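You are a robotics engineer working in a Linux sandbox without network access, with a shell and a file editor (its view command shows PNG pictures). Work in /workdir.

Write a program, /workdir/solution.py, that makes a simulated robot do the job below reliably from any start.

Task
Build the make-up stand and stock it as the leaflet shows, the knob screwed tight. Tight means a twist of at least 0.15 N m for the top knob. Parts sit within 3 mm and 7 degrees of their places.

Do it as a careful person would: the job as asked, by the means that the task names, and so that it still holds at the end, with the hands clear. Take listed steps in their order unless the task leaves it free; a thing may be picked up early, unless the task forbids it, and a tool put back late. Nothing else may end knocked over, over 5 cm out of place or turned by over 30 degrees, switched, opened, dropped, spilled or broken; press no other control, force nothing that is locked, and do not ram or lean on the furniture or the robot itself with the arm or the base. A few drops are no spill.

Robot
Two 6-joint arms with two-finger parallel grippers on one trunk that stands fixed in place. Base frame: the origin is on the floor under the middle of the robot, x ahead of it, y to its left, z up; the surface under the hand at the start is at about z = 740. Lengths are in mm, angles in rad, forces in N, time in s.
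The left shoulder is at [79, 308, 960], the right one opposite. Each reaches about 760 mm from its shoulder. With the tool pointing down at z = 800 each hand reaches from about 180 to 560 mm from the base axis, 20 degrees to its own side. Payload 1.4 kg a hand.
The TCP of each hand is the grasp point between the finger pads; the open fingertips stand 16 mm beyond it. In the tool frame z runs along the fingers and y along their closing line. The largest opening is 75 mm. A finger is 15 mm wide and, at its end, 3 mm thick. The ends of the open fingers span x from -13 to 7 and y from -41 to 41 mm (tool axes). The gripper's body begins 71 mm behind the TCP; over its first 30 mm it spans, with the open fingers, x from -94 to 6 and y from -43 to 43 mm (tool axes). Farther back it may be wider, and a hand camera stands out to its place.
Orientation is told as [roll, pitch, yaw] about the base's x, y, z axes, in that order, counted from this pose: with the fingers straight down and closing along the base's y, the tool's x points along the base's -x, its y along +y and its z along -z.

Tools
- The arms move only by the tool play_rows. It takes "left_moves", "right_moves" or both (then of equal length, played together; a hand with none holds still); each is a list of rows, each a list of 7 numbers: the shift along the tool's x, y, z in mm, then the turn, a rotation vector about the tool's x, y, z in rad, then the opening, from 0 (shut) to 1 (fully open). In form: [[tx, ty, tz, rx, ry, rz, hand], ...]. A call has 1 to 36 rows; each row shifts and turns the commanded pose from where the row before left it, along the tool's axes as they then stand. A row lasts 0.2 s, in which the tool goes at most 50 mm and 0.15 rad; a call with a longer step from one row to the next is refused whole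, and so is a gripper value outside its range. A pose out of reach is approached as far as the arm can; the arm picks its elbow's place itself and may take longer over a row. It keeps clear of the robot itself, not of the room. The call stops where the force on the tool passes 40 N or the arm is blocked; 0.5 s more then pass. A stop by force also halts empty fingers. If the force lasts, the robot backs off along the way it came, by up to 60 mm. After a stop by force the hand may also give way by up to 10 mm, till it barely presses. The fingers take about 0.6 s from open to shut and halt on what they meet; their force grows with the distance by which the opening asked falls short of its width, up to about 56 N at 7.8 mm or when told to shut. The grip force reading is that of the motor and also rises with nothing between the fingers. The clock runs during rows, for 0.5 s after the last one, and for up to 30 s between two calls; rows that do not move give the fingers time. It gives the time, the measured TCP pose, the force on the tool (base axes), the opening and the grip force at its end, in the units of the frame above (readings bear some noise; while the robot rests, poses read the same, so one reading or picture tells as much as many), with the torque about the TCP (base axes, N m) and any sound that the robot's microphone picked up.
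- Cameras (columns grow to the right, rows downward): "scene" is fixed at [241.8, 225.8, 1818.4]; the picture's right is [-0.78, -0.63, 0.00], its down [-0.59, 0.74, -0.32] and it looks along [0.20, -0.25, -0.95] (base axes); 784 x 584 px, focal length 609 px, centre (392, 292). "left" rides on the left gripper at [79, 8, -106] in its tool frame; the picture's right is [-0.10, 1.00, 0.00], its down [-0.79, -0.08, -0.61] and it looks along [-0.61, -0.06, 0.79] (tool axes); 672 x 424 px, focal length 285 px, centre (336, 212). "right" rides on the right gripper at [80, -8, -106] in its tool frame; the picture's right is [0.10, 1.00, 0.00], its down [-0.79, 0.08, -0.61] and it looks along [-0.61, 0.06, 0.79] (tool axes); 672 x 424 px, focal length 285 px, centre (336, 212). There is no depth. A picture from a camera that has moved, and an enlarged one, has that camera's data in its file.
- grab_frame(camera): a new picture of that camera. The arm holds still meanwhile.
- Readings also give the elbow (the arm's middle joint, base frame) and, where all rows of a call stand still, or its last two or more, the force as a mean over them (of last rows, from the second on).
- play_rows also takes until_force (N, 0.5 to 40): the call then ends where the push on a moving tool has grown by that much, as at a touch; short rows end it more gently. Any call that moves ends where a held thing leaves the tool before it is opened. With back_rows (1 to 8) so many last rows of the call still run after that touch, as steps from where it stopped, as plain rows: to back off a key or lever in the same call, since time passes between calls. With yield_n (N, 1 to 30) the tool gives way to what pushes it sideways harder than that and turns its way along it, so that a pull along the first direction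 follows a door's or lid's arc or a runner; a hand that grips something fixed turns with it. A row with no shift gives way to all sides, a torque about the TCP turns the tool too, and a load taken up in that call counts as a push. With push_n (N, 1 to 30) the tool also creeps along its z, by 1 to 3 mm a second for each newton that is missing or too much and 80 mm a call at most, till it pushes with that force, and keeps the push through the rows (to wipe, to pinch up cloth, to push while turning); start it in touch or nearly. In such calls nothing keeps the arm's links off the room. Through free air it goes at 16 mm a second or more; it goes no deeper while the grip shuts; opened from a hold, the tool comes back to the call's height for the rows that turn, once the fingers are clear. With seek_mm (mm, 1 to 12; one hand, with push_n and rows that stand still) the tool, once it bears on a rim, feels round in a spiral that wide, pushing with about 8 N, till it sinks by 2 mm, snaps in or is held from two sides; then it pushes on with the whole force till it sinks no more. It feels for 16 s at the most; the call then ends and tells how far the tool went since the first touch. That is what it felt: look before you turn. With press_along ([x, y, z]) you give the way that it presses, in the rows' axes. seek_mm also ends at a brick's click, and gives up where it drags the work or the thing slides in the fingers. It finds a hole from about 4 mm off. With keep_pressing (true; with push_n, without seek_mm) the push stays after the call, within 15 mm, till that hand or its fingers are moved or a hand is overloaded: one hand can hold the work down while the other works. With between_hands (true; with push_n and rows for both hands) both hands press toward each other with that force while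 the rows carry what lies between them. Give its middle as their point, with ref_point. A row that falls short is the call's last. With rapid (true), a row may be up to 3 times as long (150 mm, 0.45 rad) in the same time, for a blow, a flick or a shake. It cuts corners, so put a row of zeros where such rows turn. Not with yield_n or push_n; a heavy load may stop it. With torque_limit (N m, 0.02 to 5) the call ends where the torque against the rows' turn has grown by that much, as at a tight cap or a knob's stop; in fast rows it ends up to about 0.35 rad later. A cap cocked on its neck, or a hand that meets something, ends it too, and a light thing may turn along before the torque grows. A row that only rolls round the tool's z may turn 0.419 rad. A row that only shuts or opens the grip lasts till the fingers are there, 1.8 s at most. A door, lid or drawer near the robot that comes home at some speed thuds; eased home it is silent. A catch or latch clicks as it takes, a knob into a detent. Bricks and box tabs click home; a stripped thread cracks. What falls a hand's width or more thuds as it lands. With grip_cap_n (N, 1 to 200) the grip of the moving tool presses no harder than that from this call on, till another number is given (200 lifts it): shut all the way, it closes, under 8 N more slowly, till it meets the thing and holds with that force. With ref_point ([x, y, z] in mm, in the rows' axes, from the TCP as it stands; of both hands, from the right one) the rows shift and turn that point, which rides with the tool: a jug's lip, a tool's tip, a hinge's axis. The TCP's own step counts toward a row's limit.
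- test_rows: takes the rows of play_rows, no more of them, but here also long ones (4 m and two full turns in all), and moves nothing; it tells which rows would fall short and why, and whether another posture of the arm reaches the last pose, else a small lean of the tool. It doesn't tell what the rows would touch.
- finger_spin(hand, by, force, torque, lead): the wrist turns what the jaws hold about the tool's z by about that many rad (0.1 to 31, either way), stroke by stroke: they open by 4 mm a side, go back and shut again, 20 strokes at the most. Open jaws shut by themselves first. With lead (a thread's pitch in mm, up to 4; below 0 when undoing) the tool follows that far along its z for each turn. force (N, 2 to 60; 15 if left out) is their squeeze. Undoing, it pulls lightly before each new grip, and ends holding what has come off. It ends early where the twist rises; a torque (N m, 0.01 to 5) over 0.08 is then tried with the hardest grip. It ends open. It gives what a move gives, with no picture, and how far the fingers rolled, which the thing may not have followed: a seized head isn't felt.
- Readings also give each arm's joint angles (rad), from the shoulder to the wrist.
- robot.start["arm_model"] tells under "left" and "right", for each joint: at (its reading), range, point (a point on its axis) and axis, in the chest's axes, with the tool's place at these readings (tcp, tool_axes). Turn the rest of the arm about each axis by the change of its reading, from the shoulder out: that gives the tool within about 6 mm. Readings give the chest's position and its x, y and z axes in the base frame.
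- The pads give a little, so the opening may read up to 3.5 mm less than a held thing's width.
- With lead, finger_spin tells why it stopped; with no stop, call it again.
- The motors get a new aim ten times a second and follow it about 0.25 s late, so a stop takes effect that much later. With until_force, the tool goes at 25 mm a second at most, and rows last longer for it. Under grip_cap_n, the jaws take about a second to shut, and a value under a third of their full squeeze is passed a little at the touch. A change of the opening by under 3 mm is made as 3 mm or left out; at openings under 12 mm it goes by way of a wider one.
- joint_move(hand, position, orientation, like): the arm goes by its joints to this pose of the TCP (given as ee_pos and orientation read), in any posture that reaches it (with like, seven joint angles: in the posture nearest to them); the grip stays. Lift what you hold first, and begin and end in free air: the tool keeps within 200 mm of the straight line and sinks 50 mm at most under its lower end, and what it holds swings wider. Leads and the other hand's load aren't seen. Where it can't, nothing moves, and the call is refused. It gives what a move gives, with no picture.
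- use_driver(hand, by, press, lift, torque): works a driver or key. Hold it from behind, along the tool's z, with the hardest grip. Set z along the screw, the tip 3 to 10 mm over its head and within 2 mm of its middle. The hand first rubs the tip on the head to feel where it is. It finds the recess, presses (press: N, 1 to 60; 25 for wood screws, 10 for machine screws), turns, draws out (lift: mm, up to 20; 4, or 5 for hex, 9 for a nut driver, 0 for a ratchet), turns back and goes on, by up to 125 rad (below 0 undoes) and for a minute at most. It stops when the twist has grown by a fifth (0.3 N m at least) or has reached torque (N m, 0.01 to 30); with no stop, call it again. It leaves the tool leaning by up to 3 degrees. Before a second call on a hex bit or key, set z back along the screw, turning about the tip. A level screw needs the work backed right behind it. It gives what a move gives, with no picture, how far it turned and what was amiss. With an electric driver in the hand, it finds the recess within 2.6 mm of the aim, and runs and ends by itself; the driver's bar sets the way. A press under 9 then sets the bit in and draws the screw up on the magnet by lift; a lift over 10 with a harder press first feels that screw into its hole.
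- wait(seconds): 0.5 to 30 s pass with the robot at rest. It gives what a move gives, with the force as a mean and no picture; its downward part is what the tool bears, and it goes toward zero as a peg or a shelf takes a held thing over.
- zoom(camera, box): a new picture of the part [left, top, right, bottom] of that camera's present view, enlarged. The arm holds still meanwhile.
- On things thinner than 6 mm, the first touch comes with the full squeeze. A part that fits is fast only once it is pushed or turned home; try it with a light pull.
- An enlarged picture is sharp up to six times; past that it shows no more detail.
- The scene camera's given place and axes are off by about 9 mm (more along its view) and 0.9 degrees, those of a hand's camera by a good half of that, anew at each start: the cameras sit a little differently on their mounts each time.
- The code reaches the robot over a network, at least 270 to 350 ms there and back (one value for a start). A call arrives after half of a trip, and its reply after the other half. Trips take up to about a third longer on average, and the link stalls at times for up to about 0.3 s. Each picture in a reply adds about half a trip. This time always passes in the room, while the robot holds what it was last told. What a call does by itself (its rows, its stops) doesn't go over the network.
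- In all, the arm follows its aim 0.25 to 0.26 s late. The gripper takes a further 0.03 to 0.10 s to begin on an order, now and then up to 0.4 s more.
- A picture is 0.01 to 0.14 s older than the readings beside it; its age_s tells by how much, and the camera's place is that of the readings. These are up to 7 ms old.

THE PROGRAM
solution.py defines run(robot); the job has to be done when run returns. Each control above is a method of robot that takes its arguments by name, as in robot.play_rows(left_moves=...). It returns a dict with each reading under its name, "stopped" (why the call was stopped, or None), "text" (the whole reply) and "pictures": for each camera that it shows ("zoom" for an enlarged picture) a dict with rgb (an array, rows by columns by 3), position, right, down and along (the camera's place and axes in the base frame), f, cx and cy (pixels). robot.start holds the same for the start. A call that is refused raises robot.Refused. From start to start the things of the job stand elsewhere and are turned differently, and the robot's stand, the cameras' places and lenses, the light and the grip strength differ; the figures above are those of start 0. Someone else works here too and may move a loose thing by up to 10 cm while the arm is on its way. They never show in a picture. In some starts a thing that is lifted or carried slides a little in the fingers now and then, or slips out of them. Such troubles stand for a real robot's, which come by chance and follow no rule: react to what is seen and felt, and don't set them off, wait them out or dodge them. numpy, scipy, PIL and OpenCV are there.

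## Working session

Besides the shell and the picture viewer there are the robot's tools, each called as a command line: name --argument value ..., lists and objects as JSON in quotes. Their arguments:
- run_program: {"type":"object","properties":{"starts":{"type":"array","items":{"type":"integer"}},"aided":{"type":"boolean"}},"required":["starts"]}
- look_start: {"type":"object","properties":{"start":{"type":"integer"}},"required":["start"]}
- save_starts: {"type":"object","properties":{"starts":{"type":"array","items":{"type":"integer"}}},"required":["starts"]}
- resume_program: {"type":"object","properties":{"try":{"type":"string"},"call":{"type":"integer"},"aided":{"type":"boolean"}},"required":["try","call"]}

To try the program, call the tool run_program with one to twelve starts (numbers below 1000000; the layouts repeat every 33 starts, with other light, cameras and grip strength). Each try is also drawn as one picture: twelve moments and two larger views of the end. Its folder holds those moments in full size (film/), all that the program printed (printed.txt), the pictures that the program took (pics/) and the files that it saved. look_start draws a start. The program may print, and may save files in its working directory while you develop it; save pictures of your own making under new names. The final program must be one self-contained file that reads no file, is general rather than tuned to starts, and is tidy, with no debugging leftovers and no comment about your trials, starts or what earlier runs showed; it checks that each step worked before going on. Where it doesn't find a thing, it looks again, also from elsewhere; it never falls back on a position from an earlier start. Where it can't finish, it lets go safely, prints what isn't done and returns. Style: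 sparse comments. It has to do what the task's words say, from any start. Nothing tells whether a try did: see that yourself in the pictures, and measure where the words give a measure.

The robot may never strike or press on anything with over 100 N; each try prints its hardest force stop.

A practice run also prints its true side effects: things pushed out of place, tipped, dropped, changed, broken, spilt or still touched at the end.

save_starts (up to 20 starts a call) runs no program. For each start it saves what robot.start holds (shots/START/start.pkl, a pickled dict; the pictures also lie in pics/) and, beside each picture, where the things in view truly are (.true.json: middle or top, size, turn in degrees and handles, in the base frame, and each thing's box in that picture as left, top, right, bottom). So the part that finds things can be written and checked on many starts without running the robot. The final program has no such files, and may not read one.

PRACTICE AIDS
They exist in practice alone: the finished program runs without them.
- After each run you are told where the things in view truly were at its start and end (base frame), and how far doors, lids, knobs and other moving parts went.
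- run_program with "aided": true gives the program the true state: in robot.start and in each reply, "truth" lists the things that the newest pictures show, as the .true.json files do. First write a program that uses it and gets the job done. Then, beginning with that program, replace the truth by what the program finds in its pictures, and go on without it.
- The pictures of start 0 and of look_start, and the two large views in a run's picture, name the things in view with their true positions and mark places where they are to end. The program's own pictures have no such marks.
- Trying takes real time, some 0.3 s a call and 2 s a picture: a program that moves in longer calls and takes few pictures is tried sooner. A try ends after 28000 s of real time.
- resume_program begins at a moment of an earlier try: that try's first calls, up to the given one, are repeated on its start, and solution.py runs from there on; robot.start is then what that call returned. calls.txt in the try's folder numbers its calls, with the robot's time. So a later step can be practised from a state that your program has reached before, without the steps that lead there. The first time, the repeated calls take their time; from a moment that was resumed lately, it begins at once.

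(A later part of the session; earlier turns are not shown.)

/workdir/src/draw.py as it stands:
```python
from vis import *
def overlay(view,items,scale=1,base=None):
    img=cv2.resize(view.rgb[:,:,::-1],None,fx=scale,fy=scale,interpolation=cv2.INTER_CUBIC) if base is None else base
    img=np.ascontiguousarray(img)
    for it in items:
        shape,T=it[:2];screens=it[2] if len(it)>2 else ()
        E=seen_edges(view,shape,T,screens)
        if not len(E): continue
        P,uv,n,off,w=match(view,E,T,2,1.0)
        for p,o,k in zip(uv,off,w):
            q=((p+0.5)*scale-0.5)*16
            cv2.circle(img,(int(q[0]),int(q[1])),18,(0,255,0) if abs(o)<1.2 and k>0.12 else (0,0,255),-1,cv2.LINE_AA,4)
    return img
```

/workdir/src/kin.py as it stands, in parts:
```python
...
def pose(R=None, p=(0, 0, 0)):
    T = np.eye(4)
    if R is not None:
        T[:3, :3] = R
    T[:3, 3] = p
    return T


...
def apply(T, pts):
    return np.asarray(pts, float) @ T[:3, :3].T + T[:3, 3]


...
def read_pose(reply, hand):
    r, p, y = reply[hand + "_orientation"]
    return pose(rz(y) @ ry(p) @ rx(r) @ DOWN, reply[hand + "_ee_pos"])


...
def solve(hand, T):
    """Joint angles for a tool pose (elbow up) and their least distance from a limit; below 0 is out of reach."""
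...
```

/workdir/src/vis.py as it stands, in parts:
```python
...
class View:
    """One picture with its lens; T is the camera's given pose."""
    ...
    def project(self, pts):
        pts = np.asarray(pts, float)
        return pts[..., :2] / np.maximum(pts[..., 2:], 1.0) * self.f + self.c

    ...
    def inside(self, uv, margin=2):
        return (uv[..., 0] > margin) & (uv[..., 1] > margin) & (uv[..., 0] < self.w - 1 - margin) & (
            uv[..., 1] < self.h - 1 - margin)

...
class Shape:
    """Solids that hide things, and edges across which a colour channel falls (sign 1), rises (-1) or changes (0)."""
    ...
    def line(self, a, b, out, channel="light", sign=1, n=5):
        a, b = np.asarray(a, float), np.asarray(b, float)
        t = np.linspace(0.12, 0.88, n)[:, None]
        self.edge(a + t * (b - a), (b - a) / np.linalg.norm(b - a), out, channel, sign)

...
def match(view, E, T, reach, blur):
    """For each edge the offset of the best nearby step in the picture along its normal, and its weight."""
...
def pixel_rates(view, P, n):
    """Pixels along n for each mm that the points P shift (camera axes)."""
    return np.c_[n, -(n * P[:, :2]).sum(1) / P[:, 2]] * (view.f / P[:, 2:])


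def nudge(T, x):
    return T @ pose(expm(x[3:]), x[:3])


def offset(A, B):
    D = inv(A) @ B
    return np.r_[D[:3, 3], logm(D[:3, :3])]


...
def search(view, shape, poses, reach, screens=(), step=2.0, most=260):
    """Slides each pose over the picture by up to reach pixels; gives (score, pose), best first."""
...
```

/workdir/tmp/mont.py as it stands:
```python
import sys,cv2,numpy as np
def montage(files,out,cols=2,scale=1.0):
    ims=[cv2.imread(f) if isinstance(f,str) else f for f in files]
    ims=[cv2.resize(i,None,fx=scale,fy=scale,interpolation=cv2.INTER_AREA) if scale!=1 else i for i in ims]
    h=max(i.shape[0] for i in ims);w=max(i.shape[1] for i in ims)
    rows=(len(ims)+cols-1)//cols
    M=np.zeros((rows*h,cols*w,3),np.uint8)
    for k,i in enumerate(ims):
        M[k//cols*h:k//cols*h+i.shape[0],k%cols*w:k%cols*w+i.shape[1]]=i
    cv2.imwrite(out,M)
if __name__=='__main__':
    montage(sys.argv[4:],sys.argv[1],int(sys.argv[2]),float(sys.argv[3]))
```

View /workdir/tmp/a.png

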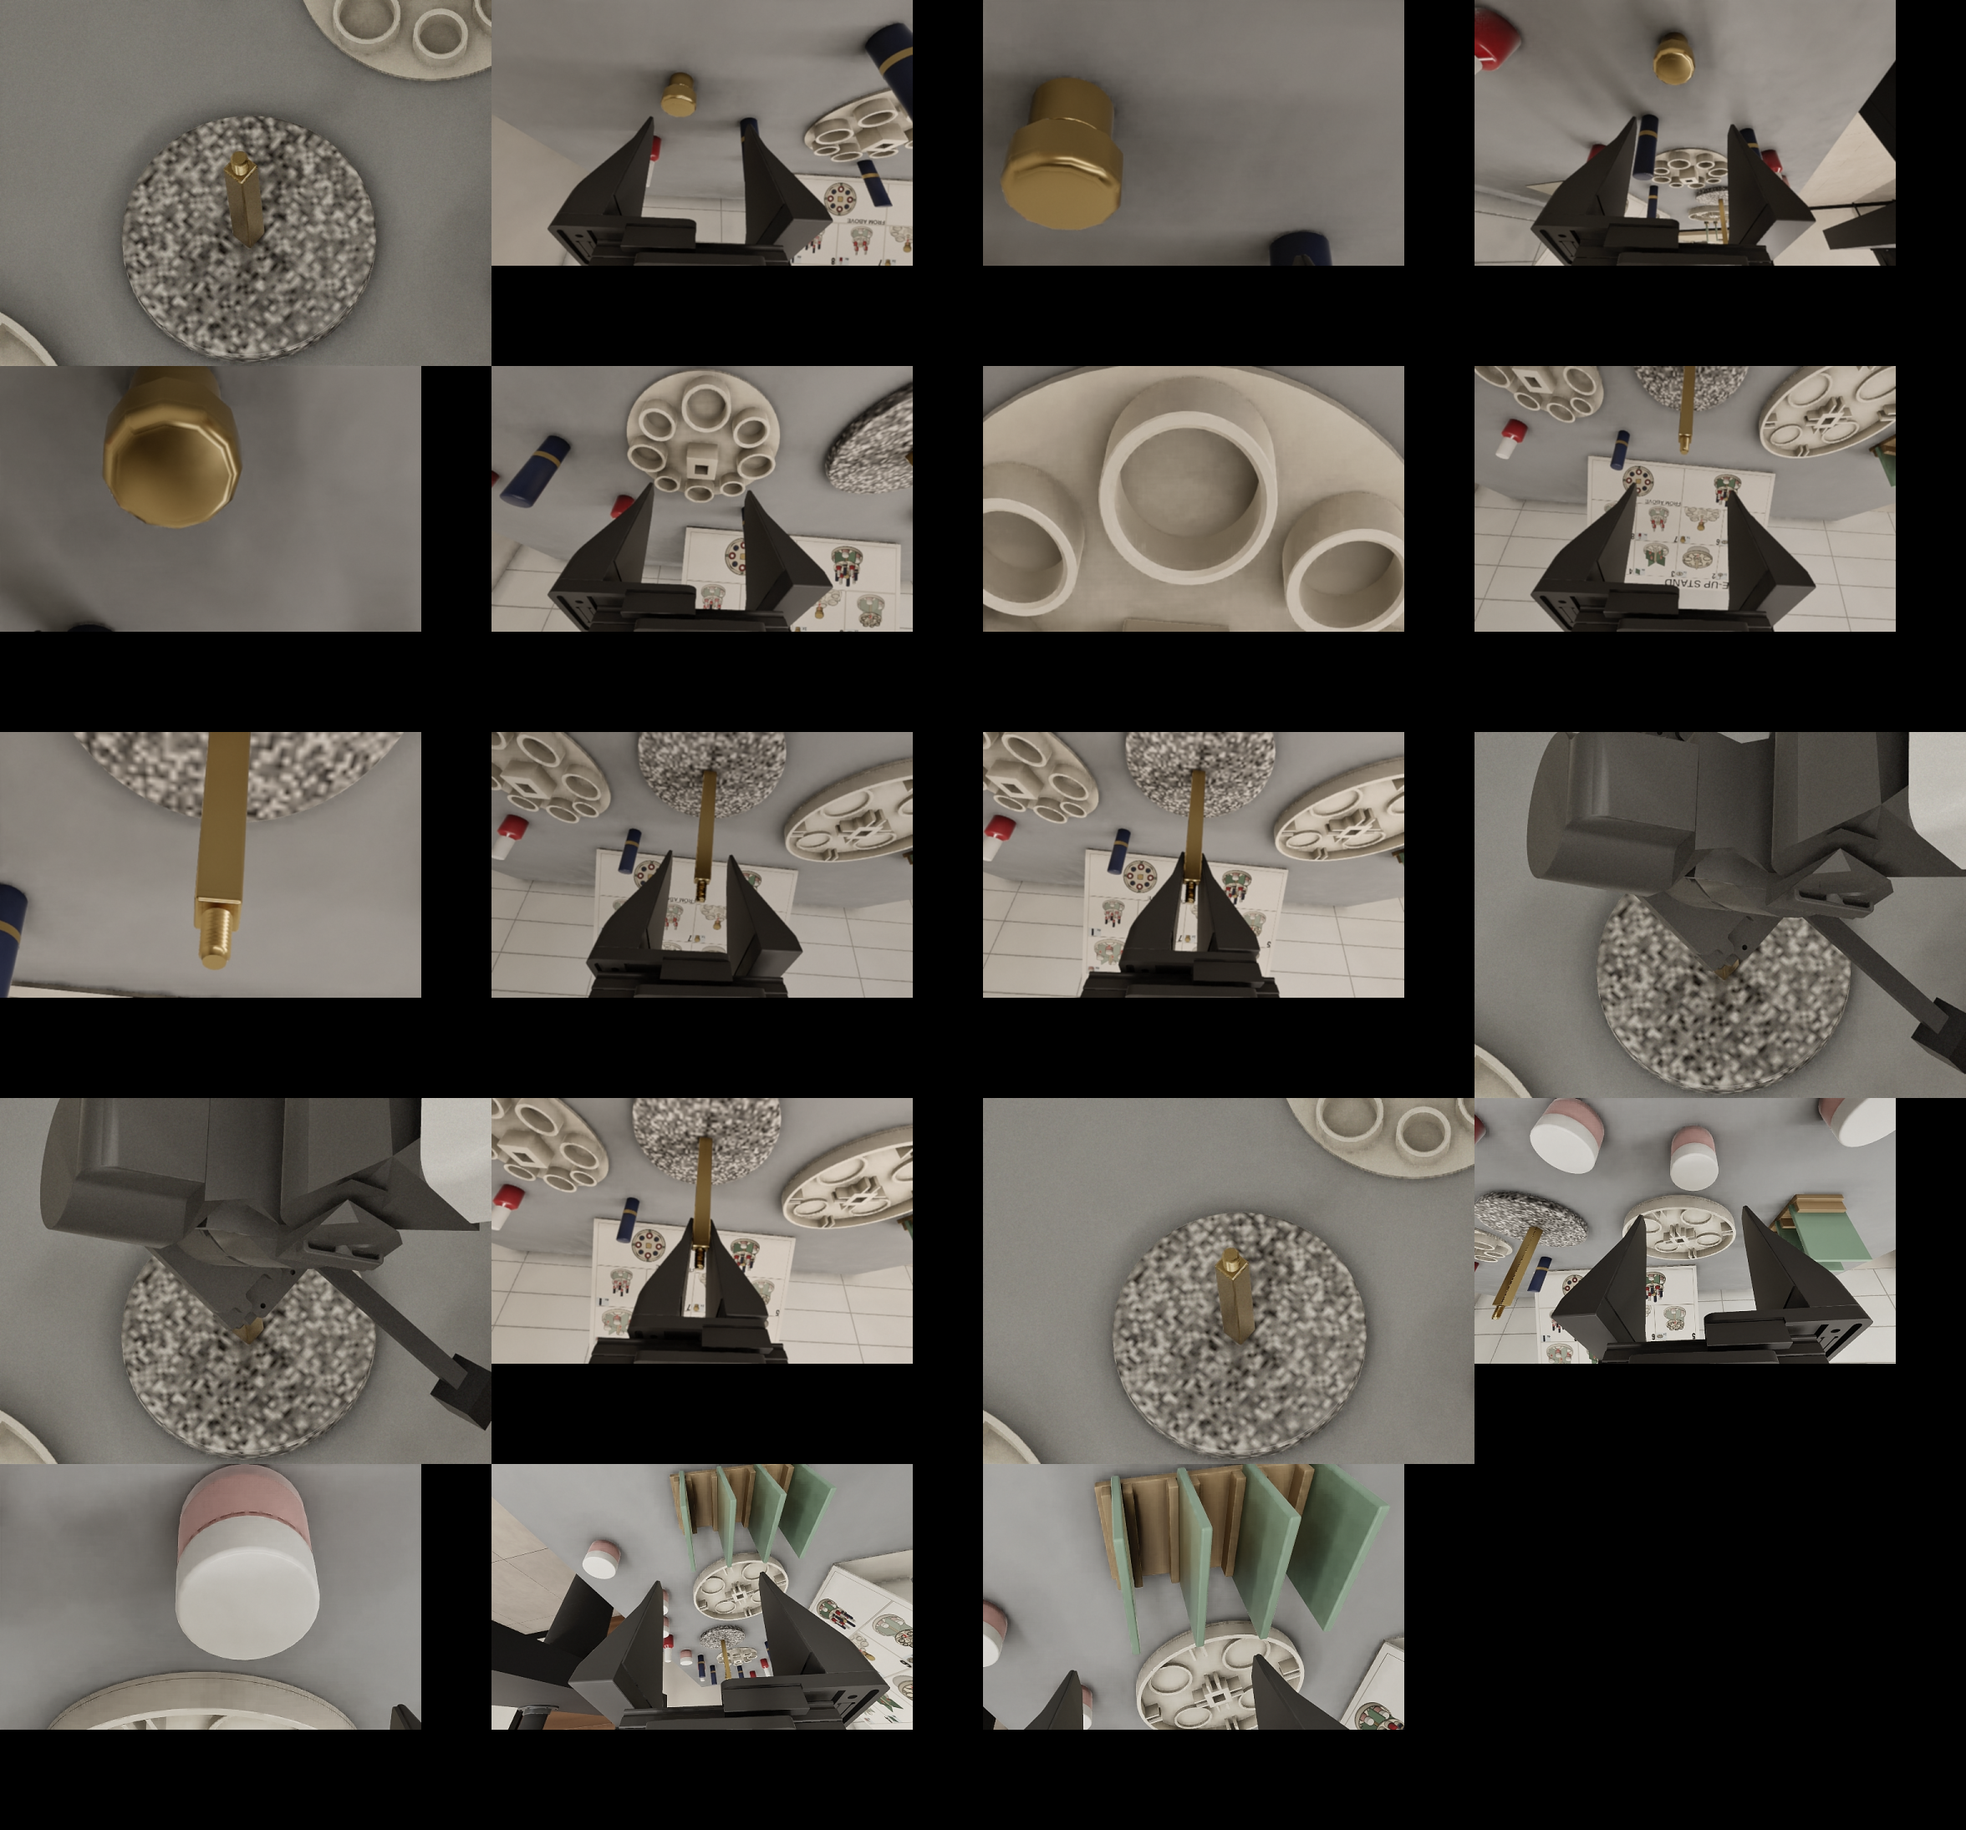

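```bash
cd /workdir
cd tmp; cat > c7.py <<'EOF'
from shapecal import *
log=pickle.load(open('/workdir/runs/007_start0/log.pkl','rb'))
S=[e for e in log if e['kind']=='pic' and e['cam']=='scene']
g=[cv2.cvtColor(e['pic']['rgb'],cv2.COLOR_RGB2GRAY).astype(np.float32) for e in S]
for i in(1,2,3): print(S[i]['tag'],[np.round(cv2.phaseCorrelate(g[0][430:540,a:a+110],g[i][430:540,a:a+110])[0],2) for a in(270,420)])
print([e['reply']['stopped'] for e in log if e['kind']=='go' and e['reply']['stopped']])
print(S[0]['own']['text'],S[0]['own'].keys(),len(S[0]['own']['truth']))
EOF
python3 c7.py
cat > c8.py <<'EOF'
from shapecal import *
Z=[14,8,0,-8,-16,-24,-32,-42,-52]
ZB=[14,7,0,-10,-20,-32,-42]
p={f't{i}':v for i,v in enumerate([1.8,2.4,3,4.3,5.7,8,11.3,15.5,19.5])}
p.update({f'b{i}':v for i,v in enumerate([-5,-10.5,-16,-23,-30,-36,-39.5])});p.update(xf=6,xs=0,yb=0,tip=16,xt=3)
def fingers(p,gap):
    s=Shape()
    for sd in(-1,1):
        o=[(p['xf']+p['xs']*z/50,sd*(gap/2+p[f't{i}']),z) for i,z in enumerate(Z)]
        for a,b in zip(o,o[1:]): s.line(a,b,(0,sd,0),sign=-1,n=4)
        if gap>20:
            o=[(p[f'b{i}'],sd*(gap/2+p['yb']*max(0,-z)/40),z) for i,z in enumerate(ZB)]
            for a,b in zip(o,o[1:]): s.line(a,b,(-1,0,0.0),sign=-1,n=4)
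        s.line((p['xt'],sd*(gap/2+.2),p['tip']),(p['xt'],sd*(gap/2+1.3),p['tip']),(0,0,1),sign=-1,n=2)
    return s
G=[]
for s in range(20):
    d=pickle.load(open(f'../shots/{s}/start.pkl','rb'))
    for h in SIDE:
        if s==0: continue
        v=View(d['pictures'][h]);T0=inv(v.T)@read_pose(d,h);G.append([[(v,74.9)],T0,T0.copy()])
log=pickle.load(open('/workdir/runs/006_start0/log.pkl','rb'))
for h in SIDE:
    V=[]
    for e in log:
        if e['kind']=='go': tag=e['tag'];continue
        if tag=='fing' and e['cam']==h: v=View(e['pic']);V.append((v,e['reply'][h+'_finger_gap']));T0=inv(v.T)@read_pose(e['reply'],h)
    G.append([V,T0,T0.copy()])
def locate(g):
    v,gap=g[0][0];s=fingers(p,gap);T0=g[1];c=[]
    for dz in(-6,-3,0,3,6):
        for dx in(-6,-3,0,3,6):
            for dy in(-6,-3,0,3,6): c.append(T0@pose(None,(dx,dy,dz)))
    sc,T=search(v,s,c,4,step=2)[0]
    g[2],q,n,C=fit([v],s,T,T0,[5,5,5,.008,.008,.008],reaches=(6,5,4,3,2,2));return q
print(np.array([locate(g) for g in G]))
free=[k for k in p if k not in('tip',)]
for reach in(4,3,3,2,2,2):
    rows=[];rhs=[];N=len(free)+6*len(G)
    H=np.zeros((N,N));b=np.zeros(N);cache={}
    for gi,(V,T0,T) in enumerate(G):
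        for v,gap in V:
            if gap not in cache:
                E=fingers(p,gap).edges;cache[gap]=E,np.stack([(fingers({**p,k:p[k]+.01},gap).edges[:,:3]-E[:,:3])*100 for k in free],2)
            E,D=cache[gap];ok=v.inside(v.project(apply(T,E[:,:3])),6);E=E[ok];D=D[ok]
            P,uv,n,off,w=match(v,E,T,reach,1.0);J=pixel_rates(v,P,n)@T[:3,:3]
            A=np.zeros((len(E),N));A[:,:len(free)]=np.einsum('ij,ijk->ik',J,D);A[:,len(free)+6*gi:][:,:6]=np.c_[J,np.cross(E[:,:3],J)]
            k=w/(1+(off/(.3*reach))**2)**2/.5**2;H+=A.T@(A*k[:,None]);b+=A.T@(k*off)
        Wp=1/np.array([3,3,3,.006,.006,.006])**2;i=len(free)+6*gi+np.arange(6);H[i,i]+=Wp;b[i]+=Wp*offset(T,T0)
    H[np.arange(len(free)),np.arange(len(free))]+=.5
    x=np.linalg.solve(H,b)
    for k,dx in zip(free,x): p[k]+=dx
    for gi,g in enumerate(G): g[2]=nudge(g[2],x[len(free)+6*gi:][:6])
print({k:round(float(v),2) for k,v in p.items()})
q=np.array([locate(g) for g in G[:-2]]);print(q)
O=np.array([offset(inv(g[1]),inv(g[2]))*[1,1,1,57.3,57.3,57.3] for g in G]);print(O.mean(0),O.std(0),O[-2:])
montage([overlay(v,[(fingers(p,gap),g[2])]) for g in G[-2:] for v,gap in g[0][:2]],'a.png',2)
EOF
time python3 c8.py
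```

```text
gripped [array([ 0.11, -0.1 ]), array([ 0.02, -0.1 ])]
pushed [array([-0.35, -0.83]), array([-0.43, -3.66])]
end [array([0.38, 0.3 ]), array([ 0.53, -0.15])]
["stopped in row 12 (left hand): the force on the tool changed by as much as was asked; the commanded pose now lies on the row's line, as far along as the tool got"]
5.77 times; it has an f, cx and cy of its own dict_keys(['stopped', 'text', '5.77 times; it has an f, cx and cy of its own', 'truth']) 16
[0.87 0.76 0.79 0.36 0.84 0.81 0.82 0.82 0.77 0.78 0.89 0.85 0.84 0.76 0.88 0.78 0.84 0.81 0.88 0.75 0.86 0.86 0.84 0.82 0.44 0.81 0.81 0.85 0.76 0.85 0.79 0.83 0.74
 0.84 0.8  0.84 0.84 0.76 0.77 0.83]
{'t0': 2.12, 't1': 2.08, 't2': 3.49, 't3': 4.82, 't4': 6.21, 't5': 9.41, 't6': 12.67, 't7': 16.74, 't8': 20.76, 'b0': -3.78, 'b1': -11.13, 'b2': -17.27, 'b3': -25.49, 'b4': -33.41, 'b5': -42.98, 'b6': -51.0, 'xf': 7.23, 'xs': -0.64, 'yb': 1.51, 'tip': 16.0, 'xt': 4.29}
[0.98 0.94 0.92 0.59 0.97 0.9  0.94 0.92 0.91 0.9  0.97 0.95 0.96 0.9  0.97 0.93 0.93 0.91 0.95 0.98 0.93 0.97 0.94 0.98 0.97 0.96 0.97 0.96 0.94 0.92 0.97 0.94 0.93
 0.92 0.97 0.97 0.98 0.85]
[-0.31  1.39 -1.87  0.03 -0.01  0.04] [2.48 3.46 6.28 0.26 0.21 0.28] [[-5.53  1.99  6.49 -0.12  0.    0.07]
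 [ 0.63 -3.6  -0.63  0.42  0.08  0.18]]
real	0m5.351s
user	0m5.639s
sys	0m0.730s
```

View /workdir/tmp/a.png

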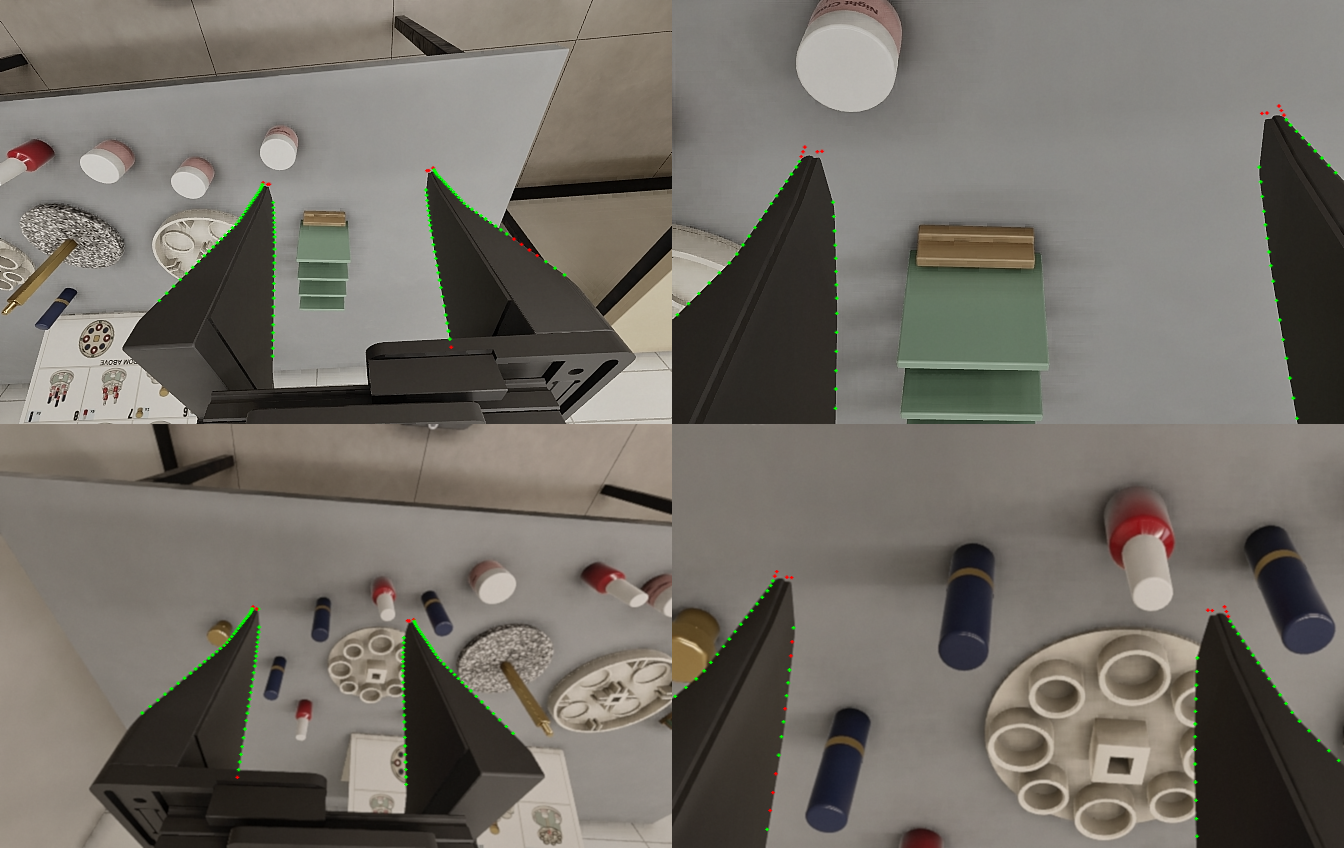

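```bash
cd /workdir; ls; ls src tmp runs; wc -l src/*.py
```

```text
pics
runs
shots
solution.py
src
start0
tmp
runs:
002_start0
003_start0
004_start0
005_start0
006_start0
007_start0

src:
__pycache__
dev.py
draw.py
kin.py
shapes.py
vis.py
x1.py

tmp:
a.png
b.png
c1.py
c2.py
c3.py
c4.py
c5.py
c6.py
c7.py
c8.py
m0.png
m1.png
m2.png
m3.png
mont.py
obs006.pkl
shapecal.py
   36 src/dev.py
   13 src/draw.py
   97 src/kin.py
   38 src/shapes.py
  249 src/vis.py
   35 src/x1.py
  468 total
```

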